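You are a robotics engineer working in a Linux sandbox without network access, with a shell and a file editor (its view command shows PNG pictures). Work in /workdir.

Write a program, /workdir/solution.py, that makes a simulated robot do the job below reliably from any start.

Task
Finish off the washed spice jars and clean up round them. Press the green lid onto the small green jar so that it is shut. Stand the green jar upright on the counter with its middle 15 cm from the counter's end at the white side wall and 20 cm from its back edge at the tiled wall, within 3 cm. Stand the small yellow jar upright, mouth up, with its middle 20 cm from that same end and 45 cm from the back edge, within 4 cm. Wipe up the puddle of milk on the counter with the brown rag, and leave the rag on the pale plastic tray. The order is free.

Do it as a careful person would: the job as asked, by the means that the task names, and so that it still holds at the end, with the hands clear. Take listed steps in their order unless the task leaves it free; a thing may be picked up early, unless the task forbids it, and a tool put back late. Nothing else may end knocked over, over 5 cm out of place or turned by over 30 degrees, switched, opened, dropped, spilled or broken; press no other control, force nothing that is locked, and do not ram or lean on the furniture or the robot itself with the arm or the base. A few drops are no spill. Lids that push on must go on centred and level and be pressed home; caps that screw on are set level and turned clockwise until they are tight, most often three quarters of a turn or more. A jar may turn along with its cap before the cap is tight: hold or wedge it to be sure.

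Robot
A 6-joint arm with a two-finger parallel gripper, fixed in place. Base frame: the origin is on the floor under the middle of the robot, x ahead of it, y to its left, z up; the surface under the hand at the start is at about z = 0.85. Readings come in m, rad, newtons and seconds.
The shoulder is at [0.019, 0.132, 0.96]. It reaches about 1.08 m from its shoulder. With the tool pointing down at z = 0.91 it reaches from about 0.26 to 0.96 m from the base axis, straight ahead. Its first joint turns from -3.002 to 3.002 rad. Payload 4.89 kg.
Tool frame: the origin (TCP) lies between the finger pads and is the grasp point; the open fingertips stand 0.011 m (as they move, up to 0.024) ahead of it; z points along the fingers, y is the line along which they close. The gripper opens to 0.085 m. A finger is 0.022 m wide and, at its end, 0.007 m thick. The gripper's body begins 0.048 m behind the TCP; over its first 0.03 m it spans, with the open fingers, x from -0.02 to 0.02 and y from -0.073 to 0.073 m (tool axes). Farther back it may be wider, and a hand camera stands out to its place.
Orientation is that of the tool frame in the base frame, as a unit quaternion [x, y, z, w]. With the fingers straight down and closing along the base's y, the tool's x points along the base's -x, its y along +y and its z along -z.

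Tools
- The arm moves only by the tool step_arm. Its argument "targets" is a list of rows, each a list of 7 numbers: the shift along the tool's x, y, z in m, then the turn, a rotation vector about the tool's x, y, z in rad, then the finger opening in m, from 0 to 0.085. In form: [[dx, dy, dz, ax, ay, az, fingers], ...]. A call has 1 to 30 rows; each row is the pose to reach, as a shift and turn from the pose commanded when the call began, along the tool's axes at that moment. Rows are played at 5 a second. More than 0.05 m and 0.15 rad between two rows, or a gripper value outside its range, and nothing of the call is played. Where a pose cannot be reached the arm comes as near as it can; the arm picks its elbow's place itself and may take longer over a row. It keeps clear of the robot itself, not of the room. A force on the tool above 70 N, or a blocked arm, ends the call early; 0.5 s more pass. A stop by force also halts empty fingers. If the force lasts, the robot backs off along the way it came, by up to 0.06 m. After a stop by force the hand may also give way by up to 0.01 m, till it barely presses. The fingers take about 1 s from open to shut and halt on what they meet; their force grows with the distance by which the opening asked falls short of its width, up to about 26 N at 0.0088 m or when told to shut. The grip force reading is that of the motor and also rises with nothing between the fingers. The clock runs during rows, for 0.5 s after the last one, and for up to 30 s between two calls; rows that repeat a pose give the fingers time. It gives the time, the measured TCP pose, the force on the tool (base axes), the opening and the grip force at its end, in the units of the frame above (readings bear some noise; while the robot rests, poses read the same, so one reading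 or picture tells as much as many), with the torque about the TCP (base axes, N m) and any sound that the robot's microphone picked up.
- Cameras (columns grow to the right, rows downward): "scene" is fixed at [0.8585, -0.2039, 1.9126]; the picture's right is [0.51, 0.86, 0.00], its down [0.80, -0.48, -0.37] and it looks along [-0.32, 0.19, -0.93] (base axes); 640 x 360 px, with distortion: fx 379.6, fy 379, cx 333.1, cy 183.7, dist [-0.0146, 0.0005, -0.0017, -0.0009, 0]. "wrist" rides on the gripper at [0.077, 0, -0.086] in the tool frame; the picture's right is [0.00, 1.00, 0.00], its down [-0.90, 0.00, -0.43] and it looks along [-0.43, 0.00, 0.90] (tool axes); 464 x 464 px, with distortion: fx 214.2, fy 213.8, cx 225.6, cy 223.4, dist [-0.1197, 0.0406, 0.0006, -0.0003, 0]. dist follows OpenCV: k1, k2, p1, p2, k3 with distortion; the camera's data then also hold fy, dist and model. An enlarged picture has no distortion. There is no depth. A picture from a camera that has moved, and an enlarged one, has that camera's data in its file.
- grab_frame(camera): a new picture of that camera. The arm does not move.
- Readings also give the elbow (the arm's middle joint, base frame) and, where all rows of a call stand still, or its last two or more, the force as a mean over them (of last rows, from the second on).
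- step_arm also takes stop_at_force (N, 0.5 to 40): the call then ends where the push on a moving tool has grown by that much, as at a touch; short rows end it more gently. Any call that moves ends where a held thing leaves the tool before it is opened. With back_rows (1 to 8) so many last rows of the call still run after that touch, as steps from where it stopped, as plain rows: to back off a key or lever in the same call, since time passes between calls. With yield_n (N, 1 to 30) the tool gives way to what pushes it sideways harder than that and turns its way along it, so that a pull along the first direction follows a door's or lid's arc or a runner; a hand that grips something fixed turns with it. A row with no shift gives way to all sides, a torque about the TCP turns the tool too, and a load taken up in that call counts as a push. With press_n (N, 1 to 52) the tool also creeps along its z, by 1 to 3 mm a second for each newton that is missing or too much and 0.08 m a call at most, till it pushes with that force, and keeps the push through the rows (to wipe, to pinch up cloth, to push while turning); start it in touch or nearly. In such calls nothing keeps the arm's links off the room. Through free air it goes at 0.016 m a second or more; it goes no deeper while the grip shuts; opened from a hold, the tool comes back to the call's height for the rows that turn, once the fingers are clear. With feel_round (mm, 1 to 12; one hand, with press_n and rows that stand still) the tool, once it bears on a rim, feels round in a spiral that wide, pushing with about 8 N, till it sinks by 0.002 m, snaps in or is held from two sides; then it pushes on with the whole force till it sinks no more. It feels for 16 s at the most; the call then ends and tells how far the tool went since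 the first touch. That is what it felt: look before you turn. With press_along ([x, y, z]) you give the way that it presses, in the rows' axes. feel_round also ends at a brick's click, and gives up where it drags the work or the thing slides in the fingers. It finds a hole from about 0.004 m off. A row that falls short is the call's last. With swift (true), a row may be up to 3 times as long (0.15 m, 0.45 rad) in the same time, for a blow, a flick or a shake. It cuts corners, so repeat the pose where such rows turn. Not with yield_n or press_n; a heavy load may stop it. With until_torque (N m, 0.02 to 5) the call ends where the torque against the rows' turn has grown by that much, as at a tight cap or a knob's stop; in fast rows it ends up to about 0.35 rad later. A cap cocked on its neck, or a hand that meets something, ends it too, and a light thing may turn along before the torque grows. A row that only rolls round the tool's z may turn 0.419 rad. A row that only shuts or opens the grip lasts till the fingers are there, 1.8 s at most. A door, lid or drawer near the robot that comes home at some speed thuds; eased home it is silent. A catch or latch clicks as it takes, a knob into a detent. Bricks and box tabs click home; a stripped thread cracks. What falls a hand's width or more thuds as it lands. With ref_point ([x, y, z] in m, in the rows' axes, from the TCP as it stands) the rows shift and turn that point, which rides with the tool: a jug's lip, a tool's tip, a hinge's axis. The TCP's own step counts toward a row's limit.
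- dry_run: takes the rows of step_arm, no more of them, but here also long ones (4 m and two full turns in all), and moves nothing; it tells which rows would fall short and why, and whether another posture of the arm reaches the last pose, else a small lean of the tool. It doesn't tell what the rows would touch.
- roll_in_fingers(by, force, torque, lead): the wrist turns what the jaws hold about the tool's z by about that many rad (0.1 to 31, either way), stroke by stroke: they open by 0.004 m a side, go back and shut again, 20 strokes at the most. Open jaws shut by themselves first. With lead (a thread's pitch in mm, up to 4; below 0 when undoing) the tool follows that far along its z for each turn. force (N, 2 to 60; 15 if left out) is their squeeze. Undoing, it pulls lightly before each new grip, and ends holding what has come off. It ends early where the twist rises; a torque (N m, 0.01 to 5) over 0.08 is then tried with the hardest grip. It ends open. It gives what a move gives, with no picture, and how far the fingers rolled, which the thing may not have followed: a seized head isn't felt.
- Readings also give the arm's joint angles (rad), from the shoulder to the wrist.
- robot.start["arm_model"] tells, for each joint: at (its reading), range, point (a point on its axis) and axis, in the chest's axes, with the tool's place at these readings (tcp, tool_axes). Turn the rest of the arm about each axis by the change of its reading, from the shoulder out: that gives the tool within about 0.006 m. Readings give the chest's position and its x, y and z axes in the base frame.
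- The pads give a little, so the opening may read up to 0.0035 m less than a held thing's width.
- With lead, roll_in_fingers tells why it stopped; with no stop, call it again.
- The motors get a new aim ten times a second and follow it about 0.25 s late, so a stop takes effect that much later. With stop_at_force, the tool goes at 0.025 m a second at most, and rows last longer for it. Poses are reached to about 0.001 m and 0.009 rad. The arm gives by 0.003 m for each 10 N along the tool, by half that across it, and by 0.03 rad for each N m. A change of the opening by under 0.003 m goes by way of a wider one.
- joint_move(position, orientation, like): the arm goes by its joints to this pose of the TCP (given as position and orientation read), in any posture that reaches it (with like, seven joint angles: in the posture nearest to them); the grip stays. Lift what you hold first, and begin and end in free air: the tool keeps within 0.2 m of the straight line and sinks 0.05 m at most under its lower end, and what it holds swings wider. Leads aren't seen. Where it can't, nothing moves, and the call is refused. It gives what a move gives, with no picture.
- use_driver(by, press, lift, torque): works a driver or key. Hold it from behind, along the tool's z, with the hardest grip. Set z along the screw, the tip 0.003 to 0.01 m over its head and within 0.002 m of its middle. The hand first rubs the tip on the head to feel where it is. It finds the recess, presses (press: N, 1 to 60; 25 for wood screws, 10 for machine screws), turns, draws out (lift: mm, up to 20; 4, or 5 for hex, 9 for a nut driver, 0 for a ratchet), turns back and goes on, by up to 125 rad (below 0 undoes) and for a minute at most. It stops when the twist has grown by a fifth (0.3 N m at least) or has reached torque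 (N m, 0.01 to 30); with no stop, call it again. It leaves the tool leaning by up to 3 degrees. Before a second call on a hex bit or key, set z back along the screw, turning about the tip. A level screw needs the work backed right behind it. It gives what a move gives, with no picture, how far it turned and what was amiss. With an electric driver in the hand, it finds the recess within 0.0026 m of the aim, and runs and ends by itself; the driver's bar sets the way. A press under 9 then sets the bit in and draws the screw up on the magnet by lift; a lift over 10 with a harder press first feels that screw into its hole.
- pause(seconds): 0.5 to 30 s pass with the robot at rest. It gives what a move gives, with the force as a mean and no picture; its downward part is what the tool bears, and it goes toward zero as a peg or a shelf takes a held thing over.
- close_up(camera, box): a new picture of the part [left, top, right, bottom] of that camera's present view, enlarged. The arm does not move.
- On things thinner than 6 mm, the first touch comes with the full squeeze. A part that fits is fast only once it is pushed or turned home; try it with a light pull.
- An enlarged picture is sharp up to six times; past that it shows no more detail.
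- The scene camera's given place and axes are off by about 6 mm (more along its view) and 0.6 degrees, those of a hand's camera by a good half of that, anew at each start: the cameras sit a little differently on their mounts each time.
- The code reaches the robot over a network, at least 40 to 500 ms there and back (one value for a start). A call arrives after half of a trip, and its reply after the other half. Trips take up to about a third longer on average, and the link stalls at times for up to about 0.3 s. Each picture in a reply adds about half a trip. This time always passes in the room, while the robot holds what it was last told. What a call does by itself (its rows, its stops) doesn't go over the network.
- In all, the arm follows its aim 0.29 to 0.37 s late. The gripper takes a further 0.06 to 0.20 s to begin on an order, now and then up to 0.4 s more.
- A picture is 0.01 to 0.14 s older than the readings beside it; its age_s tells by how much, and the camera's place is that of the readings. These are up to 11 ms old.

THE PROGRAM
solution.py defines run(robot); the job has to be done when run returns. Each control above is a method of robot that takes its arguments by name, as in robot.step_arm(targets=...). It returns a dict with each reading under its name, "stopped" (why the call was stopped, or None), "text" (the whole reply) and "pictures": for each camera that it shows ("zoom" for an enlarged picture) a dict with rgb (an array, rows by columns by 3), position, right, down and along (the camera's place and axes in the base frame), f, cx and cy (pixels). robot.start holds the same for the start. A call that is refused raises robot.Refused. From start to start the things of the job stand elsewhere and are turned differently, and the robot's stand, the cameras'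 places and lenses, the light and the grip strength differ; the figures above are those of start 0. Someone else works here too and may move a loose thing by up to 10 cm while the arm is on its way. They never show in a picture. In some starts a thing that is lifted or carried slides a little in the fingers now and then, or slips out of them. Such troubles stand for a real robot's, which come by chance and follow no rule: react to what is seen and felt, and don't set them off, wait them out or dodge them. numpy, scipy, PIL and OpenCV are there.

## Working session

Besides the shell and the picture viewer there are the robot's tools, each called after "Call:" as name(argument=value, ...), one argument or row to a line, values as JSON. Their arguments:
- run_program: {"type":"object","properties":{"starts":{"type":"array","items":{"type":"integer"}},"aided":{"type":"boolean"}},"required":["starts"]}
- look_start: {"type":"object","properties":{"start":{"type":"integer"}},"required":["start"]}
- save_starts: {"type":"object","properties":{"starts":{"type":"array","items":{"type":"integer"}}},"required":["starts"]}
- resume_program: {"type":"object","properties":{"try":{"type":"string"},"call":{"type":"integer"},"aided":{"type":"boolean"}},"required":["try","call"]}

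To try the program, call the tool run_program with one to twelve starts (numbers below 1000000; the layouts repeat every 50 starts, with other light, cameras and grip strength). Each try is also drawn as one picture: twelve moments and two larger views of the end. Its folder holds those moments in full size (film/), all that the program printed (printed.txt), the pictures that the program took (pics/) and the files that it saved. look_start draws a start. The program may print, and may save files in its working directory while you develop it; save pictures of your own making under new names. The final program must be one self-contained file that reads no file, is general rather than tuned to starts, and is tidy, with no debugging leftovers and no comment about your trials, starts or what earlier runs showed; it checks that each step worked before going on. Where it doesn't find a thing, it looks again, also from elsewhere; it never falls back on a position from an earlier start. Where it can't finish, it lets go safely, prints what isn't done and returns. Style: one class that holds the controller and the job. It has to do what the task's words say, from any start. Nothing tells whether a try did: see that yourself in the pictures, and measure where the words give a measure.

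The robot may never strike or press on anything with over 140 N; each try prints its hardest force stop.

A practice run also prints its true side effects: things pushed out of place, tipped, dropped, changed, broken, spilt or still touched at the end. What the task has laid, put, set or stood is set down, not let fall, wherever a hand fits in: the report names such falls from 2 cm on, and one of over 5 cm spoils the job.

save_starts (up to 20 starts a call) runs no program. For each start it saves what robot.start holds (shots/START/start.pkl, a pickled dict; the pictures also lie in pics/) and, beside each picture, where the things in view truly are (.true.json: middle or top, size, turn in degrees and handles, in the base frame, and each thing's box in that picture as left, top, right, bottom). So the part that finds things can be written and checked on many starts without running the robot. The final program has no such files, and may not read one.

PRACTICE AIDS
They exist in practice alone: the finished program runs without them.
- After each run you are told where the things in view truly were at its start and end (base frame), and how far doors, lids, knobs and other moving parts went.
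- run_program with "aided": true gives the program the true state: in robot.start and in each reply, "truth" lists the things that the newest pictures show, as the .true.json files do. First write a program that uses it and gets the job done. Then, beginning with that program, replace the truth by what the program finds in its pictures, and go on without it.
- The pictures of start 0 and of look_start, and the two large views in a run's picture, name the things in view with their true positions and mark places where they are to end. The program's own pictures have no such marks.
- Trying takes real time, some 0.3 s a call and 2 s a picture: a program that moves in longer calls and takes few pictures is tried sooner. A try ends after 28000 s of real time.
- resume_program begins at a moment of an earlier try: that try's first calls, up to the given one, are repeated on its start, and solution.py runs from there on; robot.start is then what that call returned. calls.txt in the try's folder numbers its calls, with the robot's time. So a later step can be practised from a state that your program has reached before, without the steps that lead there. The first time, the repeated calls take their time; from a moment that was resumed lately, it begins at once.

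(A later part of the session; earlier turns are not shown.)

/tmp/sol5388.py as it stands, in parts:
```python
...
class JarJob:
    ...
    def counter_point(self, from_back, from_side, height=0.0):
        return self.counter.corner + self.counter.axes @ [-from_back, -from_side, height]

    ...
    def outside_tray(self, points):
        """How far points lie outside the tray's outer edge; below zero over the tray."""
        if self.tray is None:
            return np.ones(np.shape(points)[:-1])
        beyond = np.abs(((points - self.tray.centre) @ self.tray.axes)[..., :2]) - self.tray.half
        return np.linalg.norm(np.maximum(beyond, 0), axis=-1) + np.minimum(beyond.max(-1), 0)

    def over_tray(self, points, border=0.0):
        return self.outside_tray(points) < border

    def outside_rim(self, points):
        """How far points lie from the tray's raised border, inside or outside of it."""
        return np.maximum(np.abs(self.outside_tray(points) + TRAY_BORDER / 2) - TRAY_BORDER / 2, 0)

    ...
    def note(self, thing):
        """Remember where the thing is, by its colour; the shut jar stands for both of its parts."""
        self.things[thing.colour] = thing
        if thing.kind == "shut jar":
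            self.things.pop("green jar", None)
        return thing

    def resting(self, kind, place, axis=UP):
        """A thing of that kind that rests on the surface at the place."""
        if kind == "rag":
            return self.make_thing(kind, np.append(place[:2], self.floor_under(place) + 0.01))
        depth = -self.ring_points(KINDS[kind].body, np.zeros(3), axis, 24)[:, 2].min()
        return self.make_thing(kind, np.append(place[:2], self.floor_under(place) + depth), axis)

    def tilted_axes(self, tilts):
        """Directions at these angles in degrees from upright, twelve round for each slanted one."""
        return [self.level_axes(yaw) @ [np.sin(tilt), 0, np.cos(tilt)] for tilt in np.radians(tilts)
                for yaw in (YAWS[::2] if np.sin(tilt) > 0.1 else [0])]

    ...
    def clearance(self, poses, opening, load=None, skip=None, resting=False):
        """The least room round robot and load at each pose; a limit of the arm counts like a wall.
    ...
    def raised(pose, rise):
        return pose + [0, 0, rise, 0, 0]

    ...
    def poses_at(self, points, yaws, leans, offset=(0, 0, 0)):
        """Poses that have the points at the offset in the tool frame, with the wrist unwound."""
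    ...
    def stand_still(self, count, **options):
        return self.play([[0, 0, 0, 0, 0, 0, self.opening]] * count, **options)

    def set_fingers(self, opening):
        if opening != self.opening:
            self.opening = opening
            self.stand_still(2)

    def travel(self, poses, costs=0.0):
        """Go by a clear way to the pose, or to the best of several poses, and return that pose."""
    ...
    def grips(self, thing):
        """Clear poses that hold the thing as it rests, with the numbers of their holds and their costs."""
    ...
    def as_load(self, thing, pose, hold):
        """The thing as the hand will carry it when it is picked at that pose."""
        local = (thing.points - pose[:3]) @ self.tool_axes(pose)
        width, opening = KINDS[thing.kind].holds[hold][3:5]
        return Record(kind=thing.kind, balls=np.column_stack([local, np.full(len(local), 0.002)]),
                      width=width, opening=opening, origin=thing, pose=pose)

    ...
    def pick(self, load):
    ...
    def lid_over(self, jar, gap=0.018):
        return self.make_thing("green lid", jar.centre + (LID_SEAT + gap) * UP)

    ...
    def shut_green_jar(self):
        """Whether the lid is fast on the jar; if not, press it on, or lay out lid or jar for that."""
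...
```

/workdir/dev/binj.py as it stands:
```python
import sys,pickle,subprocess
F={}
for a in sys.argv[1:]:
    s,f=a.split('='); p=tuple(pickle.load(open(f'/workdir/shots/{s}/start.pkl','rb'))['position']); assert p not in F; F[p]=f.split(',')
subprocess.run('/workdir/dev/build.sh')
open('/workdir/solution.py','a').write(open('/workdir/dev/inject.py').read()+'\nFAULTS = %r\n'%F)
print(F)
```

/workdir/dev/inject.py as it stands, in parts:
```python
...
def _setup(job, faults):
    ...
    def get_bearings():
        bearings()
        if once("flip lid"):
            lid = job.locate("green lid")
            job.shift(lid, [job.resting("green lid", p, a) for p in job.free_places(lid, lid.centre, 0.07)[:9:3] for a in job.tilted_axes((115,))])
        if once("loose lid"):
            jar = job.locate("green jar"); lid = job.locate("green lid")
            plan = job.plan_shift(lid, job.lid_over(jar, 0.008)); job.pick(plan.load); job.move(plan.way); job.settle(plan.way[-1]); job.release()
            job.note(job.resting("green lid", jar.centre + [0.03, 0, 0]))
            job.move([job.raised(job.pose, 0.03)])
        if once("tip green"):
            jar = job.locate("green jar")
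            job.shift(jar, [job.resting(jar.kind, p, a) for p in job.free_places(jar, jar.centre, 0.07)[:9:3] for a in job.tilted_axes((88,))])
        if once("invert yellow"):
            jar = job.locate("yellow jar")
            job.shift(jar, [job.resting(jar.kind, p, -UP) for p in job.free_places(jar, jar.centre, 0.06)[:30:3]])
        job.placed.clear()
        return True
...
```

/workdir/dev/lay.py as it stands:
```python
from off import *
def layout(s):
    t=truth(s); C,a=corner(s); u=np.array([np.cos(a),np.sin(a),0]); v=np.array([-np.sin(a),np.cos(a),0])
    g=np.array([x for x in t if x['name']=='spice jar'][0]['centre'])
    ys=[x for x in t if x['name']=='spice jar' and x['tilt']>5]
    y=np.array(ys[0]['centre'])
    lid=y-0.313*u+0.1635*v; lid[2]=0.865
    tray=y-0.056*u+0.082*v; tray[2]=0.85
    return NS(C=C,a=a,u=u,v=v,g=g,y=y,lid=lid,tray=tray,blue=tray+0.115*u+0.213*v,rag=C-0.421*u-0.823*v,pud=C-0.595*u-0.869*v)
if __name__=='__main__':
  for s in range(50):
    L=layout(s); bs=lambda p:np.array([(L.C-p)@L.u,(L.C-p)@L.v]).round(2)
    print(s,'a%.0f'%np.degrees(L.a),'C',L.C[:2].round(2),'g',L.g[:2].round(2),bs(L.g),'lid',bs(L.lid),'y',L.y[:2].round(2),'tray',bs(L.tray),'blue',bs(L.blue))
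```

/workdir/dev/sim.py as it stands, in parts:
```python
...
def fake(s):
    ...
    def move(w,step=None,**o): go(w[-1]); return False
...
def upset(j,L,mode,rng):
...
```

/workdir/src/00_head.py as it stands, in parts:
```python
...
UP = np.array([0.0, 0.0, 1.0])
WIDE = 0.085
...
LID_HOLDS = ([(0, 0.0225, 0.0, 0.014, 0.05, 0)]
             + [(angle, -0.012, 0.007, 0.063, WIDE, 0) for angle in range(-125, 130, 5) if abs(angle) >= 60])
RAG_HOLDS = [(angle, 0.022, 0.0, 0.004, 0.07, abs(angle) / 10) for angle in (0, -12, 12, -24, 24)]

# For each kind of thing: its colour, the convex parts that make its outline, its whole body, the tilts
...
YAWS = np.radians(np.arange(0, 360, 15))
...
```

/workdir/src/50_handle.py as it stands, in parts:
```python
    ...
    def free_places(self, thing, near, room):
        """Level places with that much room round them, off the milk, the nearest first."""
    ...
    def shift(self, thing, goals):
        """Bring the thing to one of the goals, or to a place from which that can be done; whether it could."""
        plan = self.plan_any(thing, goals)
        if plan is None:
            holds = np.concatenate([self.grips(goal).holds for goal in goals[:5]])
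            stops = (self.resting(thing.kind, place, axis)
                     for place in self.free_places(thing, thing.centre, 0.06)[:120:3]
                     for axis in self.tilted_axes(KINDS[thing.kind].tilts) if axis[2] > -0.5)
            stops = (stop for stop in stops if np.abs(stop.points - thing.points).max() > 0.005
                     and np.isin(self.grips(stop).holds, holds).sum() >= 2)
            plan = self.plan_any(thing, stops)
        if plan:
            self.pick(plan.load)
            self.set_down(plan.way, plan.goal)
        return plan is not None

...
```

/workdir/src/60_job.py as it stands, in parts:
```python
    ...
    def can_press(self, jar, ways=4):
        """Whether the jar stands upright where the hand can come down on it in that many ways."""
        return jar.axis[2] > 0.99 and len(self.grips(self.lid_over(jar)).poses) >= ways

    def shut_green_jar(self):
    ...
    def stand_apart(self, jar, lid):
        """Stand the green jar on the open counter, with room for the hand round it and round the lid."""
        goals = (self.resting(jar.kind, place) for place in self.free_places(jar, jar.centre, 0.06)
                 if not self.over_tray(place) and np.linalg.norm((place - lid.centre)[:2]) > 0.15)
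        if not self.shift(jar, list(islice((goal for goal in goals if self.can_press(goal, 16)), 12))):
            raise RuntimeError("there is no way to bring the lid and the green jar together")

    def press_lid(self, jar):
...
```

```bash
cd /workdir/dev && export OMP_NUM_THREADS=1; cat > /tmp/t3.py <<'E'
import sys; sys.path.insert(0,'/workdir/dev')
from sim import *
import traceback
H=np.array(sol.JAR_HOLDS)
f=lambda g:[(int(H[h,0]),'T'*int(H[h,5]>1),int(np.degrees(p[3])),int(np.degrees(p[4]))) for h,p in zip(g.holds,g.poses)][:12]
for mode,s,k in [('movey',119,'yellow jar'),('movey',132,'yellow jar'),('moveg',117,'green jar'),('tipyellow',126,'yellow jar'),('tipyellow',131,'yellow jar')]:
    j,L=fake(s%50); u=upset(j,L,mode,np.random.default_rng(s))
    y=j.things[k]; print(s,u,y.centre,'rim %.3f'%j.outside_rim(y.points).min(),'tray',j.outside_tray(y.centre).round(3),'base',j.arm.base,'grips',f(j.grips(y)))
    P=j.posture
    def post(p): r=P(p); r.slack=r.slack*0+1; return r
    j.posture=post; print('    no reach limit',f(j.grips(y))); j.posture=P
    t=j.tray; j.tray=None; print('    no tray',f(j.grips(y))); j.tray=t
j,L=fake(16); u=upset(j,L,'moveg',np.random.default_rng(116)); print(j.arm.base,L.C,j.things['green jar'].centre, len(j.grips(j.lid_over(j.things['green jar'])).poses))
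try: j.shut_green_jar()
except RuntimeError: traceback.print_exc(limit=-3)
E
python3 /tmp/t3.py 2>&1 | cut -c1-300
```

```text
Traceback (most recent call last):
  File "/tmp/sol5415.py", line 1088, in shut_green_jar
    self.press_lid(jar if sits_loose else self.locate("green jar", (0.07, 0, 0.09)))
    ~~~~~~~~~~~~~~^^^^^^^^^^^^^^^^^^^^^^^^^^^^^^^^^^^^^^^^^^^^^^^^^^^^^^^^^^^^^^^^^^
  File "/tmp/sol5415.py", line 1111, in press_lid
    self.settle(self.travel(over.poses, over.costs))
                ~~~~~~~~~~~^^^^^^^^^^^^^^^^^^^^^^^^
  File "/tmp/sol5415.py", line 790, in travel
    raise RuntimeError("there is no clear way for the arm")
RuntimeError: there is no clear way for the arm
119 [movey at [0.17 0.57] yaw344] [ 0.981  -0.173   0.8806] rim 0.010 tray -0.014 base [0.0601 0.     0.9599] grips []
    no reach limit [(-90, 'T', -196, -2), (-80, 'T', -195, 7), (80, 'T', -16, -7), (90, 'T', -15, 2)]
    no tray [(105, '', -15, 17), (110, '', -15, 22), (115, '', -15, 27), (120, '', -16, 32), (125, '', -15, 37), (130, '', -15, 42), (135, '', -16, 47), (110, 'T', -16, 22), (120, 'T', -15, 32), (130, 'T', -15, 42), (140, 'T', -16, 52)]
132 [movey at [0.17 0.64] yaw51] [ 0.9286 -0.1947  0.8806] rim 0.003 tray -0.016 base [ 0.0603 -0.0001  0.9603] grips []
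    no reach limit [(-90, 'T', -196, -2), (-80, 'T', -196, 7), (80, 'T', -16, -7), (90, 'T', -15, 2)]
    no tray [(95, '', -16, 7), (100, '', -15, 12), (105, '', -16, 17), (110, '', -16, 22), (115, '', -16, 27), (120, '', -16, 32), (125, '', -15, 37), (130, '', -16, 42), (135, '', -15, 47), (100, 'T', -16, 12), (110, 'T', -15, 22), (120, 'T', -15, 32)]
117 [moveg at [0.47 0.07] yaw315] [0.6255 0.331  0.882 ] rim 0.159 tray 0.187 base [0.06   0.     0.9599] grips [(-60, 'T', -89, -59), (-50, 'T', -90, -49), (50, 'T', 90, 49)]
    no reach limit [(-60, 'T', -89, -59), (-50, 'T', -90, -49), (50, 'T', 90, 49)]
    no tray [(-60, 'T', -89, -59), (-50, 'T', -90, -49), (50, 'T', 90, 49)]
126 [tipyellow at [0.45 0.13] yaw2] [0.5992 0.2676 0.8776] rim 0.161 tray 0.189 base [ 0.06   -0.0001  0.96  ] grips []
    no reach limit []
    no tray []
131 [tipyellow at [0.3  0.35] yaw232] [0.8512 0.0468 0.8776] rim 0.008 tray 0.051 base [0.06   0.0001 0.9599] grips []
    no reach limit [(-150, 'T', 52, -62), (-140, 'T', 52, -52), (-130, 'T', 52, -42), (130, 'T', -127, 42), (140, 'T', -127, 52)]
    no tray [(-40, 'T', 52, 47), (30, 'T', -127, -58), (40, 'T', -127, -47)]
[ 0.0599 -0.0002  0.96  ] [1.15 0.35 0.85] [0.8417 0.1839 0.882 ] 14
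```

```bash
cd /workdir/dev && export OMP_NUM_THREADS=1; cat > /tmp/t3.py <<'E'
import sys; sys.path.insert(0,'/workdir/dev')
from sim import *
j,L=fake(16); u=upset(j,L,'moveg',np.random.default_rng(116))
try: j.shut_green_jar()
except RuntimeError: pass
jar=j.things['green jar']; over=j.grips(j.lid_over(jar)); print('pose',j.pose,'blue',L.blue)
print(np.column_stack([over.poses,j.clearance(over.poses,0.014,j.load),j.clearance(over.poses,0.014,None)]))
E
python3 /tmp/t3.py 2>&1 | cut -c1-300
```

```text
pose [ 0.7811  0.1489  0.972  -2.618   0.    ] blue [0.872 0.114 0.85 ]
[[ 0.8417  0.1839  0.9645  1.309   0.      0.0058  0.0216]
 [ 0.8417  0.1839  0.9645  1.5708  0.      0.0056  0.0235]
 [ 0.8417  0.1839  0.9645  1.8326  0.      0.0058  0.0246]
 [ 0.8417  0.1839  0.9645  2.0944  0.      0.0056  0.0246]
 [ 0.8417  0.1839  0.9645  2.3562  0.      0.0058  0.0238]
 [ 0.8417  0.1839  0.9645  2.618   0.      0.0056  0.0218]
 [ 0.8417  0.1839  0.9645  2.8798  0.      0.0058  0.0207]
 [ 0.8417  0.1839  0.9645 -1.8326  0.      0.0058  0.0216]
 [ 0.8417  0.1839  0.9645 -1.5708  0.      0.0056  0.0235]
 [ 0.8417  0.1839  0.9645 -1.309   0.      0.0058  0.0246]
 [ 0.8417  0.1839  0.9645 -1.0472  0.      0.0056  0.0246]
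 [ 0.8417  0.1839  0.9645 -0.7854  0.      0.0058  0.0238]
 [ 0.8417  0.1839  0.9645 -0.5236  0.      0.0056  0.0218]
 [ 0.8417  0.1839  0.9645 -0.2618  0.      0.0058  0.0207]]
```

```bash
cd /workdir && python3 - <<'E'
def sub(path, old, new):
    s=open(path).read(); assert s.count(old)==1,(path,old,s.count(old)); open(path,'w').write(s.replace(old,new))
sub('src/60_job.py','''        """Whether the jar stands upright where the hand can come down on it in that many ways."""
        return jar.axis[2] > 0.99 and len(self.grips(self.lid_over(jar)).poses) >= ways
''','''        """Whether the jar stands upright and apart, where the hand can come down on it in that many ways."""
        apart = all(np.linalg.norm((other.centre - jar.centre)[:2]) > other.radius + 0.05 for other in self.others)
        return apart and jar.axis[2] > 0.99 and len(self.grips(self.lid_over(jar)).poses) >= ways
''')
E
cd dev; export OMP_NUM_THREADS=1 OPENBLAS_NUM_THREADS=1; ( (timeout 40 python3 sim.py moveg [116]; for m in flip tipgreen; do timeout 260 python3 sim.py $m "range(100,150)"; done) > /tmp/o0.txt 2>&1 & (for m in movel tipshut; do timeout 280 python3 sim.py $m "range(120,170)"; done) > /tmp/o1.txt 2>&1; wait); cat /tmp/o0.txt /tmp/o1.txt | awk '{print $2}' | sort | uniq -c; head -6 /tmp/o0.txt | cut -c1-260; cat /tmp/o0.txt /tmp/o1.txt | grep -E "FAIL|Trouble|Error" | cut -c1-320
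```

```text
     11 [flip
      1 [moveg
     50 [movel
     25 [tipgreen
     50 [tipshut
116 [moveg at [0.31 0.17] yaw62]  Gj(y-45 l0)>(y-45 l0 h0.032) Gl(y-59 l0) press Sj(y-104 l-15)>(y-135 l-15 h0.054) Yj(y-16 l2)>(y59 l2 h0.025)LIE88 Yj(y-120 l38)>(y-119 l-49 h0.054) OK  4s
100 [flip at [0.69 0.43] yaw300]  Gj(y-45 l0)>(y-45 l0 h0.032) Gl(y-59 l-56)>(y30 l40 h0.031)LIE45 Gl(y29 l0) press Sj(y15 l45)>(y15 l45 h0.033) Yj(y-15 l-2)>(y0 l-2 h0.025)LIE88 Yj(y0 l-38)>(y0 l49 h0.079) OK  21s
101 [flip at [0.62 0.34] yaw339]  Gj(y-59 l0)>(y-60 l0 h0.032) Gl(y-20 l-52)>(y0 l45 h0.032)LIE45 Gl(y0 l0) press Sj(y0 l45)>(y0 l45 h0.018) Yj(y-15 l2)>(y59 l2 h0.025)LIE88 Yj(y-120 l32)>(y-135 l-54 h0.054) OK  8s
102 [flip at [0.52 0.39] yaw57]  Gj(y-45 l0)>(y-45 l0 h0.032) Gl(y57 l-36)>(y0 l49 h0.033)LIE54 Gl(y0 l0) press Sj(y-135 l-54)>(y-135 l-54 h0.016) Yj(y-15 l2)>(y89 l2 h0.025)LIE88 Yj(y90 l-43)>(y90 l45 h0.054) OK  8s
103 [flip at [0.69 0.31] yaw112]  Gj(y-45 l0)>(y-45 l0 h0.032) Gj(y-45 l0)>(y-45 l0 h0.032) Gj(y-45 l0)>(y-45 l0 h0.032) Gj(y-45 l0)>(y-45 l0 h0.032) Gj(y-45 l0)>(y-45 l0 h0.032) Gj(y-45 l0)>(y-45 l0 h0.032) Gj(y-45 l0)>(y-45 l0 h0.032) Gj(y-45 l0)>(y-45 l0 h0
104 [flip at [0.7  0.36] yaw301]  Gl(y121 l36)>(y-119 l-60 h0.033)LIE45 Gj(y45 l20)>(y44 l20 h0.032) Gl(y-14 l0) press Sj(y-104 l-49)>(y-104 l-49 h0.072) Yj(y-15 l-2)>(y0 l-2 h0.025)LIE88 Yj(y-180 l32)>(y-149 l-54 h0.079) OK  20s
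103 [flip at [0.69 0.31] yaw112]  Gj(y-45 l0)>(y-45 l0 h0.032) Gj(y-45 l0)>(y-45 l0 h0.032) Gj(y-45 l0)>(y-45 l0 h0.032) Gj(y-45 l0)>(y-45 l0 h0.032) Gj(y-45 l0)>(y-45 l0 h0.032) Gj(y-45 l0)>(y-45 l0 h0.032) Gj(y-45 l0)>(y-45 l0 h0.032) Gj(y-45 l0)>(y-45 l0 h0.03 FAIL  82s
116 [tipgreen at [0.35 0.19] yaw62]  FAIL ['Trouble: there is no way to bring the lid and the green jar together.'] 31s
117 [tipgreen at [0.38 0.1 ] yaw315]  FAIL ['Trouble: there is no way to bring the lid and the green jar together.'] 29s
118 [tipgreen at [0.49 0.11] yaw335]  FAIL ['Trouble: there is no way to bring the lid and the green jar together.'] 29s
120 [tipgreen at [0.19 0.12] yaw307]  FAIL ['Trouble: there is no way to bring the lid and the green jar together.'] 35s
124 [tipshut at [0.29 0.11] yaw282]  FAIL ['Trouble: there is no way to bring the shut jar to its place.'] 16s
145 [tipshut at [0.36 0.11] yaw216]  FAIL ['Trouble: there is no way to bring the shut jar to its place.'] 19s
166 [tipshut at [0.32 0.11] yaw257]  FAIL ['Trouble: there is no way to bring the shut jar to its place.'] 14s
167 [tipshut at [0.25 0.1 ] yaw41]  FAIL ['Trouble: there is no way to bring the shut jar to its place.'] 14s
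```

```bash
cd /workdir && python3 - <<'E'
def sub(path, old, new):
    s=open(path).read(); assert s.count(old)==1,(path,old,s.count(old)); open(path,'w').write(s.replace(old,new))
sub('src/50_handle.py','for goal in goals[:5]])','for goal in goals])')
sub('src/50_handle.py','if axis[2] > -0.5)','if axis[2] > -0.9)')
sub('src/50_handle.py','''        if plan is None:
            holds =''','''        if plan is None and goals and len(self.grips(thing).holds):
            holds =''')
sub('src/60_job.py','''        goals = (self.resting(jar.kind, place) for place in self.free_places(jar, jar.centre, 0.06)
                 if not self.over_tray(place) and np.linalg.norm((place - lid.centre)[:2]) > 0.15)
        if not self.shift(jar, list(islice((goal for goal in goals if self.can_press(goal, 16)), 12))):
            raise RuntimeError("there is no way to bring the lid and the green jar together")
''','''        def roomy(thing):
            return np.linalg.norm((thing.centre - lid.centre)[:2]) > 0.15 and self.can_press(thing, 16)

        goals = (self.resting(jar.kind, place) for place in self.free_places(jar, jar.centre, 0.06)
                 if not self.over_tray(place))
        if roomy(jar) or not self.shift(jar, list(islice(filter(roomy, goals), 12))):
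            raise RuntimeError("there is no way to bring the lid and the green jar together")
''')
E
cd dev; export OMP_NUM_THREADS=1 OPENBLAS_NUM_THREADS=1; (timeout 500 python3 sim.py flip "range(103,150,2)" > /tmp/o0.txt 2>&1 & timeout 500 python3 sim.py flip "range(106,150,2)" > /tmp/o1.txt 2>&1; wait); cat /tmp/o0.txt /tmp/o1.txt | awk '{print $2}' | sort | uniq -c; head -1 /tmp/o0.txt | cut -c1-260; cat /tmp/o0.txt /tmp/o1.txt | grep -E "FAIL|Trouble|Error" | cut -c1-320
```

```text
     46 [flip
103 [flip at [0.69 0.31] yaw112]  FAIL ['Trouble: there is no way to bring the lid and the green jar together.'] 4s
103 [flip at [0.69 0.31] yaw112]  FAIL ['Trouble: there is no way to bring the lid and the green jar together.'] 4s
111 [flip at [0.65 0.18] yaw55]  Gj(y-45 l0)>(y-45 l0 h0.047) FAIL ['Trouble: there is no way to bring the lid and the green jar together.'] 6s
113 [flip at [0.52 0.13] yaw25]  Gj(y135 l20)>(y165 l20 h0.032) FAIL ['Trouble: there is no way to bring the lid and the green jar together.'] 5s
117 [flip at [0.5  0.11] yaw315]  FAIL ['Trouble: there is no way to bring the lid and the green jar together.'] 6s
141 [flip at [0.62 0.39] yaw265]  Gj(y-45 l0)>(y-45 l0 h0.032) FAIL ['Trouble: there is no way to bring the lid and the green jar together.'] 6s
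116 [flip at [0.59 0.33] yaw62]  Gj(y89 l24)>(y89 l24 h0.032) Gj(y-14 l-15)>(y-14 l-15 h0.032) FAIL ['Trouble: there is no way to bring the lid and the green jar together.'] 8s
130 [flip at [0.58 0.25] yaw163]  Gj(y-45 l0)>(y-45 l0 h0.032) Gj(y-45 l0)>(y-45 l0 h0.032) FAIL ['Trouble: there is no way to bring the lid and the green jar together.'] 8s
132 [flip at [0.47 0.36] yaw51]  FAIL ['Trouble: there is no way to bring the lid and the green jar together.'] 4s
136 [flip at [0.4  0.27] yaw45]  Gj(y-89 l-4)>(y-90 l-4 h0.032) FAIL ['Trouble: there is no way to bring the lid and the green jar together.'] 7s
```

```bash
cd /workdir && python3 - <<'E'
def sub(path, old, new):
    s=open(path).read(); assert s.count(old)==1,(path,old,s.count(old)); open(path,'w').write(s.replace(old,new))
sub('src/00_head.py','''for angle in range(-125, 130, 5) if abs(angle) >= 60])
''','''for angle in range(-125, 130, 5) if abs(angle) >= 60]
             + [(angle, -0.012, 0.014, 0.063, 0.074, 2) for angle in range(-120, 130, 10) if abs(angle) >= 60])
''')
sub('dev/inject.py','''            job.shift(lid, [job.resting("green lid", p, a) for p in job.free_places(lid, lid.centre, 0.07)[:9:3] for a in job.tilted_axes((115,))])
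''','''            g = job.grips(lid); k = np.argmin(g.costs + 0.1 * abs(g.poses[:, 3] - job.pose[3])); job.pick(job.as_load(lid, g.poses[k], g.holds[k]))
            p = job.free_places(lid, job.counter_point(0.58, 0.36), 0.08)[0]
            job.travel(job.poses_at(p + 0.11 * UP, YAWS, 1.75)); job.load = None; job.set_fingers(WIDE); job.stand_still(3)
            job.note(job.resting("green lid", p)); job.move([job.raised(job.pose, 0.05)])
''')
E
cd dev; export OMP_NUM_THREADS=1 OPENBLAS_NUM_THREADS=1; (timeout 500 python3 sim.py flip "[103,111,113,117,141]" > /tmp/o0.txt 2>&1 & timeout 500 python3 sim.py flip "[116,130,132,136]" > /tmp/o1.txt 2>&1; wait); cat /tmp/o0.txt /tmp/o1.txt | cut -c1-250; cd ..; python3 dev/binj.py "0=drop shut jar" "40=drop green lid" "3=loose lid,deaf" "2=flip lid" "9=tip green,drop yellow jar" "11=deaf,drop green lid,drop shut jar"
```

```text
103 [flip at [0.69 0.31] yaw112]  Gl(y-67 l22)T>(y59 l22 h0.025)LIE142 Gl(y59 l31)>(y-119 l-55 h0.048)LIE54 Gl(y-45 l0) press Sj(y0 l-54)>(y-75 l-54 h0.016) Yj(y-16 l-47)>(y-14 l40 h0.053) OK  22s
111 [flip at [0.65 0.18] yaw55]  Gj(y-45 l0)>(y-45 l0 h0.047) FAIL ['Trouble: there is no way to bring the lid and the green jar together.'] 13s
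113 [flip at [0.52 0.13] yaw25]  Gj(y135 l20)>(y165 l20 h0.032) FAIL ['Trouble: there is no way to bring the lid and the green jar together.'] 13s
117 [flip at [0.5  0.11] yaw315]  FAIL ['Trouble: there is no way to bring the lid and the green jar together.'] 13s
141 [flip at [0.62 0.39] yaw265]  Gl(y-94 l-22)T>(y-149 l-22 h0.025)LIE142 Gl(y30 l32)>(y-119 l-55 h0.033)LIE54 Gl(y-120 l0) press Sj(y15 l-54)>(y-74 l-54 h0.016) Yj(y-16 l-42)>(y-14 l45 h0.079) OK  21s
116 [flip at [0.59 0.33] yaw62]  Gl(y62 l-22)T>(y0 l-22 h0.025)LIE142 Gl(y0 l-52)T>(y0 l45 h0.036)LIE45 Gj(y89 l24)>(y89 l24 h0.032) Gl(y0 l0) press Sj(y-119 l-20)>(y-119 l-20 h0.054) Yj(y-16 l2)>(y59 l2 h0.025)LIE88 Yj(y-120 l38)>(y-119 l-49 h0.054)
130 [flip at [0.58 0.25] yaw163]  Gl(y163 l-22)T>(y30 l-22 h0.040)LIE142 Gl(y30 l-56)>(y90 l40 h0.031)LIE45 Gl(y45 l0) press Sj(y0 l-54)>(y-75 l-54 h0.071) Yj(y-16 l-47)>(y-14 l40 h0.078) OK  23s
132 [flip at [0.47 0.36] yaw51]  FAIL ['Trouble: there is no way to bring the lid and the green jar together.'] 8s
136 [flip at [0.4  0.27] yaw45]  Gj(y-89 l-4)>(y-90 l-4 h0.032) FAIL ['Trouble: there is no way to bring the lid and the green jar together.'] 12s
1320 solution.py
{(0.511, 0.2805, 1.1703): ['drop shut jar'], (0.5002, -0.0303, 1.1521): ['drop green lid'], (0.5354, -0.1609, 1.183): ['loose lid', 'deaf'], (0.373, 0.2799, 1.1714): ['flip lid'], (0.4046, -0.3874, 1.1501): ['tip green', 'drop yellow jar'], (0.5823, 0.076, 1.1645): ['deaf', 'drop green lid', 'drop shut jar']}
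```

Call:
run_program(
  starts=[0,40,3,2,9,11],
  aided=true,
)

```text
start 0: the program ran to its end; ended at 548 s after 267 calls; force stops 0; side effects: none; picture: runs/017_start0/film.png
truly, at the start (base frame, m): spice jar middle [0.442, -0.113, 0.882], turned -43.0 degrees; left counter corner top [0.8, 0.24, 0.85], turned -90.0 degrees; spice jar middle [0.705, -0.183, 0.879], turned -106.0 degrees; rag middle [0.679, -0.423, 0.856]; plastic tray top [0.649, -0.102, 0.853], turned -93.0 degrees; socket switch middle [0.52, 0.421, 1.166], turned to 8.0 degrees (shut -8.0, open 8.0); counter lamp switch middle [0.47, 0.421, 1.166], turned to 8.0 degrees (shut -8.0, open 8.0); phone charger middle [0.613, 0.386, 1.152], turned 89.0 degrees; mains plug middle [0.598, 0.4, 1.103], turned 78.0 degrees; charging cable middle [0.597, 0.356, 1.017]; spare cord middle [0.586, 0.375, 1.009]; duster middle [0.592, 0.416, 0.965]; jar lid middle [0.764, 0.111, 0.924], turned -90.0 degrees; spice jar middle [0.764, 0.111, 0.882], turned -90.0 degrees; jar lid middle [0.392, -0.02, 0.865], turned -90.0 degrees
truly, at the end (base frame, m): spice jar middle [0.9, 0.247, 0.882], turned -63.0 degrees; left counter corner top [0.8, 0.24, 0.85], turned -90.0 degrees; spice jar middle [0.652, 0.197, 0.882], turned -100.0 degrees; rag middle [0.646, -0.104, 0.863]; plastic tray top [0.649, -0.102, 0.853], turned -93.0 degrees; plastic tray middle [0.649, -0.102, 0.86], turned -93.0 degrees
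truly, parts that move: socket switch turns from -8 (shut) to 8 (open) degrees: 8 at the start, 8 to 8 on the way, 8 at the end; counter lamp switch turns from -8 (shut) to 8 (open) degrees: 8 at the start, 8 to 8 on the way, 8 at the end; room light switch turns from -8 (shut) to 8 (open) degrees: 8 at the start, 8 to 8 on the way, 8 at the end
inject drop shut jar
Trouble: the shut jar slipped out of the fingers.
Trouble: there is no way to bring the shut jar to its place.
The job is done.

start 40: the program ran to its end; ended at 513 s after 243 calls; force stops 0; side effects: none; picture: runs/017_start40/film.png
truly, at the start (base frame, m): spice jar middle [0.664, 0.16, 0.882], turned -94.0 degrees; left counter corner top [0.85, 0.29, 0.85], turned -90.0 degrees; spice jar middle [0.813, -0.18, 0.879], turned -106.0 degrees; rag middle [0.729, -0.373, 0.856]; plastic tray top [0.757, -0.098, 0.853], turned -93.0 degrees; jar lid middle [0.5, -0.016, 0.865], turned -90.0 degrees; plastic tray middle [0.757, -0.098, 0.86], turned -93.0 degrees; jar lid middle [0.796, 0.009, 0.867], turned -90.0 degrees
truly, at the end (base frame, m): spice jar middle [0.95, 0.295, 0.882], turned -98.0 degrees; left counter corner top [0.85, 0.29, 0.85], turned -90.0 degrees; spice jar middle [0.706, 0.252, 0.882], turned -57.0 degrees; rag middle [0.757, -0.102, 0.867]; plastic tray top [0.757, -0.098, 0.853], turned -93.0 degrees
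truly, parts that move: socket switch turns from -8 (shut) to 8 (open) degrees: 8 at the start, 8 to 8 on the way, 8 at the end; counter lamp switch turns from -8 (shut) to 8 (open) degrees: 8 at the start, 8 to 8 on the way, 8 at the end; room light switch turns from -8 (shut) to 8 (open) degrees: 8 at the start, 8 to 8 on the way, 8 at the end; left guard wing turns from 0 (shut) to 60 (open) degrees: 0 at the start, 0 to 0 on the way, 0 at the end
inject drop green lid
Trouble: the green lid slipped out of the fingers.
The job is done.

start 3: the program ran to its end; ended at 370 s after 176 calls; force stops 0; side effects: none; picture: runs/017_start3/film.png
truly, at the start (base frame, m): spice jar middle [0.339, 0.243, 0.882], turned -65.0 degrees; left counter corner top [0.75, 0.24, 0.85], turned -90.0 degrees; spice jar middle [0.594, -0.184, 0.879], turned -106.0 degrees; rag middle [0.629, -0.423, 0.856]; plastic tray top [0.538, -0.102, 0.853], turned -93.0 degrees; plastic tray middle [0.538, -0.102, 0.86], turned -93.0 degrees; jar lid middle [0.577, 0.005, 0.867], turned -90.0 degrees; jar lid middle [0.653, 0.111, 0.924], turned -90.0 degrees; spice jar middle [0.653, 0.111, 0.882], turned -90.0 degrees; jar lid middle [0.281, -0.02, 0.865], turned -90.0 degrees
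truly, at the end (base frame, m): spice jar middle [0.85, 0.246, 0.882], turned -139.0 degrees; left counter corner top [0.75, 0.24, 0.85], turned -90.0 degrees; spice jar middle [0.601, 0.196, 0.882], turned -114.0 degrees; rag middle [0.534, -0.11, 0.864]; plastic tray top [0.538, -0.102, 0.853], turned -93.0 degrees; plastic tray middle [0.538, -0.102, 0.86], turned -93.0 degrees; jar lid middle [0.577, 0.005, 0.867], turned -90.0 degrees; jar lid middle [0.653, 0.111, 0.924], turned -90.0 degrees
truly, parts that move: socket switch turns from -8 (shut) to 8 (open) degrees: 8 at the start, 8 to 8 on the way, 8 at the end; counter lamp switch turns from -8 (shut) to 8 (open) degrees: 8 at the start, 8 to 8 on the way, 8 at the end; room light switch turns from -8 (shut) to 8 (open) degrees: 8 at the start, 8 to 8 on the way, 8 at the end; left guard wing turns from 0 (shut) to 60 (open) degrees: 0 at the start, 0 to 0 on the way, 0 at the end
inject loose lid
The job is done.

start 2: the program ran to its end; ended at 444 s after 209 calls; force stops 0; side effects: none; picture: runs/017_start2/film.png
truly, at the start (base frame, m): spice jar middle [0.594, 0.132, 0.882], turned -130.0 degrees; left counter corner top [0.8, 0.24, 0.85], turned -90.0 degrees; spice jar middle [0.891, -0.184, 0.879], turned -106.0 degrees; rag middle [0.679, -0.423, 0.856]; plastic tray top [0.835, -0.102, 0.853], turned -93.0 degrees; room light switch middle [0.42, 0.42, 1.166], turned to 8.0 degrees (shut -8.0, open 8.0); counter lamp switch middle [0.47, 0.42, 1.166], turned to 8.0 degrees (shut -8.0, open 8.0); socket switch middle [0.52, 0.42, 1.166], turned to 8.0 degrees (shut -8.0, open 8.0); phone charger middle [0.613, 0.386, 1.152], turned 89.0 degrees; mains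 plug middle [0.598, 0.399, 1.103], turned 78.0 degrees; charging cable middle [0.597, 0.356, 1.017]; spare cord middle [0.586, 0.375, 1.009]; duster middle [0.592, 0.415, 0.965]; cable connector middle [0.597, 0.364, 0.911], turned -78.0 degrees
truly, at the end (base frame, m): left counter corner top [0.8, 0.24, 0.85], turned -90.0 degrees; spice jar middle [0.648, 0.197, 0.882], turned -10.0 degrees; rag middle [0.833, -0.104, 0.866]; plastic tray top [0.835, -0.102, 0.853], turned -93.0 degrees
truly, parts that move: room light switch turns from -8 (shut) to 8 (open) degrees: 8 at the start, 8 to 8 on the way, 8 at the end; counter lamp switch turns from -8 (shut) to 8 (open) degrees: 8 at the start, 8 to 8 on the way, 8 at the end; socket switch turns from -8 (shut) to 8 (open) degrees: 8 at the start, 8 to 8 on the way, 8 at the end
inject flip lid
Trouble: there is no clear way for the arm.
The job is done.

start 9: the program ran to its end; ended at 3698 s after 1600 calls; force stops 0; side effects: none; picture: runs/017_start9/film.png
truly, at the start (base frame, m): spice jar middle [0.766, 0.119, 0.882], turned 58.0 degrees; left counter corner top [0.8, 0.19, 0.85], turned -90.0 degrees; spice jar middle [0.852, -0.234, 0.879], turned -106.0 degrees; rag middle [0.679, -0.473, 0.856]; plastic tray top [0.796, -0.152, 0.853], turned -93.0 degrees
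truly, at the end (base frame, m): spice jar middle [0.902, 0.194, 0.882], turned 63.0 degrees; left counter corner top [0.8, 0.19, 0.85], turned -90.0 degrees; spice jar middle [0.651, 0.143, 0.882], turned -48.0 degrees; rag middle [0.8, -0.15, 0.868]; plastic tray top [0.809, -0.164, 0.853], turned -92.0 degrees
truly, parts that move: socket switch turns from -8 (shut) to 8 (open) degrees: 8 at the start, 8 to 8 on the way, 8 at the end; counter lamp switch turns from -8 (shut) to 8 (open) degrees: 8 at the start, 8 to 8 on the way, 8 at the end; room light switch turns from -8 (shut) to 8 (open) degrees: 8 at the start, 8 to 8 on the way, 8 at the end
inject tip green
inject drop yellow jar
Trouble: the yellow jar slipped out of the fingers.
Not done: wiping up the milk and leaving the rag on the tray.

start 11: the program ran to its end; ended at 436 s after 216 calls; force stops 0; side effects: none; picture: runs/017_start11/film.png
truly, at the start (base frame, m): spice jar middle [0.337, 0.192, 0.882], turned -78.0 degrees; left counter corner top [0.8, 0.24, 0.85], turned -90.0 degrees; spice jar middle [0.636, -0.183, 0.879], turned -106.0 degrees; rag middle [0.679, -0.423, 0.856]; plastic tray top [0.58, -0.102, 0.853], turned -93.0 degrees; jar lid middle [0.695, 0.111, 0.924], turned -90.0 degrees; spice jar middle [0.695, 0.111, 0.882], turned -90.0 degrees; jar lid middle [0.619, 0.006, 0.867], turned -90.0 degrees; charging cable middle [0.597, 0.356, 1.017]; phone charger middle [0.613, 0.386, 1.152], turned 89.0 degrees; spare cord middle [0.586, 0.375, 1.009]; socket switch middle [0.52, 0.421, 1.166], turned to 8.0 degrees (shut -8.0, open 8.0); plastic tray middle [0.58, -0.102, 0.86], turned -93.0 degrees; counter lamp switch middle [0.47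, 0.421, 1.166], turned to 8.0 degrees (shut -8.0, open 8.0); room light switch middle [0.42, 0.421, 1.166], turned to 8.0 degrees (shut -8.0, open 8.0); cable connector middle [0.597, 0.364, 0.911], turned -78.0 degrees
truly, at the end (base frame, m): left counter corner top [0.8, 0.24, 0.85], turned -90.0 degrees; spice jar middle [0.653, 0.197, 0.882], turned -114.0 degrees; rag middle [0.577, -0.109, 0.864]; plastic tray top [0.58, -0.102, 0.853], turned -93.0 degrees; plastic tray middle [0.58, -0.102, 0.86], turned -93.0 degrees; jar lid middle [0.619, 0.006, 0.867], turned -90.0 degrees
truly, parts that move: socket switch turns from -8 (shut) to 8 (open) degrees: 8 at the start, 8 to 8 on the way, 8 at the end; counter lamp switch turns from -8 (shut) to 8 (open) degrees: 8 at the start, 8 to 8 on the way, 8 at the end; room light switch turns from -8 (shut) to 8 (open) degrees: 8 at the start, 8 to 8 on the way, 8 at the end; left guard wing turns from 0 (shut) to 60 (open) degrees: 0 at the start, 0 to 0 on the way, 0 at the end
inject drop green lid
Trouble: the green lid slipped out of the fingers.
inject drop shut jar
Trouble: the shut jar slipped out of the fingers.
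The job is done.
```

```bash
cd /workdir && grep -n "things\|> pick_rag\|< milk_left\|> wipe\|lay_rag" runs/017_start9/log.txt | cut -c1-200 | head -24; grep "things" runs/017_start9/log.txt | sed 's/.*milk/milk/' | head; n=$(grep -n "> pick_rag" runs/017_start9/log.txt | head -1 | cut -d: -f1); sed -n "$n,+62p" runs/017_start9/log.txt | cut -c1-170
```

```text
14:   things ['<kind=yellow jar centre=[ 0.846 -0.232  0.885] axis=[0. 0. 1.] top=0.918>', '<kind=rag centre=[ 0.682 -0.468  0.86 ] axis=[0. 0. 1.] top=0.872>', '<kind=green jar centre=[0.766 0.12  0.
232:> pick_rag
246:> wipe arr(415, 3)
263:< milk_left arr(26, 3)  cpu 0.3
264:> wipe arr(441, 3)
285:< milk_left arr(21, 3)  cpu 0.8
286:> wipe arr(21, 3)
299:< milk_left arr(8, 3)  cpu 0.5
300:> wipe arr(8, 3)
313:< milk_left arr(13, 3)  cpu 1.3
314:> wipe arr(13, 3)
327:< milk_left arr(8, 3)  cpu 1.6
328:> lay_rag_on_tray
337:> pick_rag
351:> wipe arr(415, 3)
368:< milk_left arr(16, 3)  cpu 0.2
369:> wipe arr(431, 3)
390:< milk_left arr(16, 3)  cpu 1.3
391:> wipe arr(16, 3)
404:< milk_left arr(21, 3)  cpu 0.6
405:> wipe arr(21, 3)
418:< milk_left arr(8, 3)  cpu 0.5
419:> wipe arr(8, 3)
432:< milk_left arr(18, 3)  cpu 2.2
milk 415 [ 0.502  -0.5093  0.85  ] corner [1.102 0.344 0.85 ]
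> pick_rag
> locate rag
  #163 t306 n17  p[0.6454, -0.503, 0.9832] F[-0.2, 0.8, 0.5] w0.0852  
  #164 grab_frame pic 37
< locate <kind=rag centre=[ 0.682 -0.472  0.86 ] axis=[0. 0. 1.] top=0.872> | truth rag err [3. 1. 4.] tilt None cpu 0.2
  #165 t308 n2  p[0.6455, -0.5027, 0.9835] F[0.2, -0.3, 0.0] w0.0704  ['mean force: [0.12, -0.04, 0.05]']
  #167 t310 n3  p[0.6831, -0.4724, 0.9517] F[0.6, 0.2, -0.4] w0.0704  
> still_there <kind=rag centre=[ 0.682 -0.472  0.86 ] axis=[0. 0. 1.] top=0.872>
  #168 grab_frame pic 38
< still_there True  cpu 0.2
  #169 t313 n10 {'stop_at_force': 8} p[0.6844, -0.4729, 0.9066] F[0.7, 0.7, 0.0] w0.0704  
  #170 t317 n26 {'stop_at_force': 4} p[0.682, -0.4729, 0.8707] F[-0.4, -0.6, 2.2] w0.0704 stopped in row 21: the force on the tool changed by as much as was asked; the co
  #171 t322 n8 {'press_n': 6} p[0.6832, -0.4723, 0.8788] F[0.7, -0.3, 5.8] w0.0075  ['mean force: [0.96, -0.2, 6.15]']
  #172 t324 n7  p[0.6821, -0.4719, 0.935] F[0.0, 0.4, -1.0] w0.0075  
> wipe arr(415, 3)
  #174 t327 n13  p[0.4518, -0.4396, 0.9339] F[0.1, 0.3, -0.2] w0.0075  
  #175 t330 n7 {'stop_at_force': 6} p[0.4503, -0.4366, 0.9056] F[-0.3, 0.8, 0.6] w0.0075  
  #176 t333 n23 {'stop_at_force': 3} p[0.4519, -0.4374, 0.8805] F[0.6, -1.0, 2.3] w0.0075 stopped in row 16: the force on the tool changed by as much as was asked; the co
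  #177 t339 n23 {'press_n': 6} p[0.5716, -0.5591, 0.8789] F[-1.6, 1.6, 5.6] w0.0075  
  #178 t341 n5 {'press_n': 6} p[0.5514, -0.5791, 0.8789] F[1.6, 1.7, 5.6] w0.0075  
  #179 t346 n23 {'press_n': 6} p[0.4306, -0.4601, 0.8788] F[1.6, -2.0, 4.3] w0.0075  
  #180 t349 n9 {'press_n': 6} p[0.4706, -0.4178, 0.879] F[-1.3, -2.1, 4.7] w0.0075  
  #181 t354 n23 {'press_n': 6} p[0.5921, -0.5373, 0.8785] F[-1.4, 2.8, 7.5] w0.0075  
  #182 t357 n13 {'press_n': 6} p[0.5312, -0.5997, 0.8786] F[1.4, 2.2, 6.4] w0.0075  
  #183 t363 n23 {'press_n': 6} p[0.4093, -0.4815, 0.8786] F[1.8, -2.6, 6.0] w0.0075  
  #184 t365 n7  p[0.4091, -0.4818, 0.9353] F[-0.2, -0.7, -0.4] w0.0075  
> milk_left [ 0.502  -0.5093  0.85  ]
  #186 t368 n9  p[0.3975, -0.6136, 1.0201] F[-0.5, -0.5, 0.3] w0.0075  
  #187 grab_frame pic 39
  #189 t370 n7  p[0.4598, -0.5486, 1.0675] F[0.0, -1.1, 0.1] w0.0075  
  #190 grab_frame pic 40
< milk_left arr(26, 3)  cpu 0.3
> wipe arr(441, 3)
  #192 t374 n11  p[0.4495, -0.4411, 0.9299] F[0.8, -0.4, 0.0] w0.0075  
  #193 t376 n6 {'stop_at_force': 6} p[0.4491, -0.4387, 0.9071] F[0.0, 0.3, 0.8] w0.0075  
  #194 t379 n24 {'stop_at_force': 3} p[0.45, -0.4422, 0.8816] F[-1.1, 0.1, 1.3] w0.0075 stopped in row 15: the force on the tool changed by as much as was asked; the comm
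  #195 t385 n25 {'press_n': 6} p[0.5844, -0.5769, 0.8797] F[-2.1, 2.7, 6.3] w0.0075  
  #196 t387 n5 {'press_n': 6} p[0.604, -0.5585, 0.8796] F[-2.1, -1.4, 4.7] w0.0075  
  #197 t393 n26 {'press_n': 6} p[0.4695, -0.4215, 0.8789] F[2.2, -2.1, 6.4] w0.0075  
  #198 t395 n5 {'press_n': 6} p[0.4859, -0.4022, 0.879] F[-1.1, -2.5, 6.0] w0.0075  
  #199 t401 n26 {'press_n': 6} p[0.624, -0.5361, 0.8789] F[-1.3, 1.8, 6.7] w0.0075  
  #200 t404 n12 {'press_n': 6} p[0.5667, -0.5962, 0.8788] F[2.1, 1.9, 5.6] w0.0075  
  #201 t410 n26 {'press_n': 6} p[0.4292, -0.4613, 0.879] F[2.6, -1.7, 4.3] w0.0075  
  #202 t414 n15 {'press_n': 6} p[0.5057, -0.3835, 0.8788] F[-1.9, -2.2, 6.1] w0.0075  
  #203 t420 n26 {'press_n': 6} p[0.6431, -0.5171, 0.8788] F[-0.8, 1.7, 5.2] w0.0075  
  #204 t424 n19 {'press_n': 6} p[0.5462, -0.6154, 0.8789] F[2.3, 2.1, 6.0] w0.0075  
  #205 t430 n26 {'press_n': 6} p[0.4104, -0.4803, 0.879] F[1.5, -1.0, 5.0] w0.0075  
  #206 t432 n7  p[0.4086, -0.4801, 0.9361] F[0.0, 0.2, -0.1] w0.0075  
> milk_left [ 0.502  -0.5093  0.85  ]
  #208 t435 n9  p[0.3971, -0.6131, 1.019] F[-0.6, 0.3, -1.5] w0.0070  
  #209 grab_frame pic 41
  #211 t438 n7  p[0.4627, -0.5497, 1.065] F[0.0, -0.2, -0.5] w0.0070  
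  #212 grab_frame pic 42
< milk_left arr(21, 3)  cpu 0.8
> wipe arr(21, 3)
  #214 t442 n13  p[0.5528, -0.4259, 0.9338] F[0.4, -0.1, -0.3] w0.0070  
  #215 t444 n7 {'stop_at_force': 6} p[0.5505, -0.4278, 0.9063] F[-0.3, 0.0, -0.7] w0.0070  
  #216 t448 n24 {'stop_at_force': 3} p[0.5527, -0.4274, 0.8809] F[0.1, -0.3, 1.1] w0.0076 stopped in row 17: the force on the tool changed by as much as was asked; the co
  #217 t452 n15 {'press_n': 6} p[0.631, -0.5065, 0.8793] F[-1.8, 2.1, 5.4] w0.0076  
  #218 t454 n4 {'press_n': 6} p[0.6171, -0.521, 0.8792] F[1.8, 2.0, 5.3] w0.0076  
  #219 t458 n16 {'press_n': 6} p[0.5368, -0.443, 0.8793] F[1.3, -1.5, 5.4] w0.0076  
  #220 t460 n7  p[0.5351, -0.4415, 0.9375] F[-0.4, -0.3, -0.8] w0.0071  
> milk_left [ 0.502  -0.5093  0.85  ]
```

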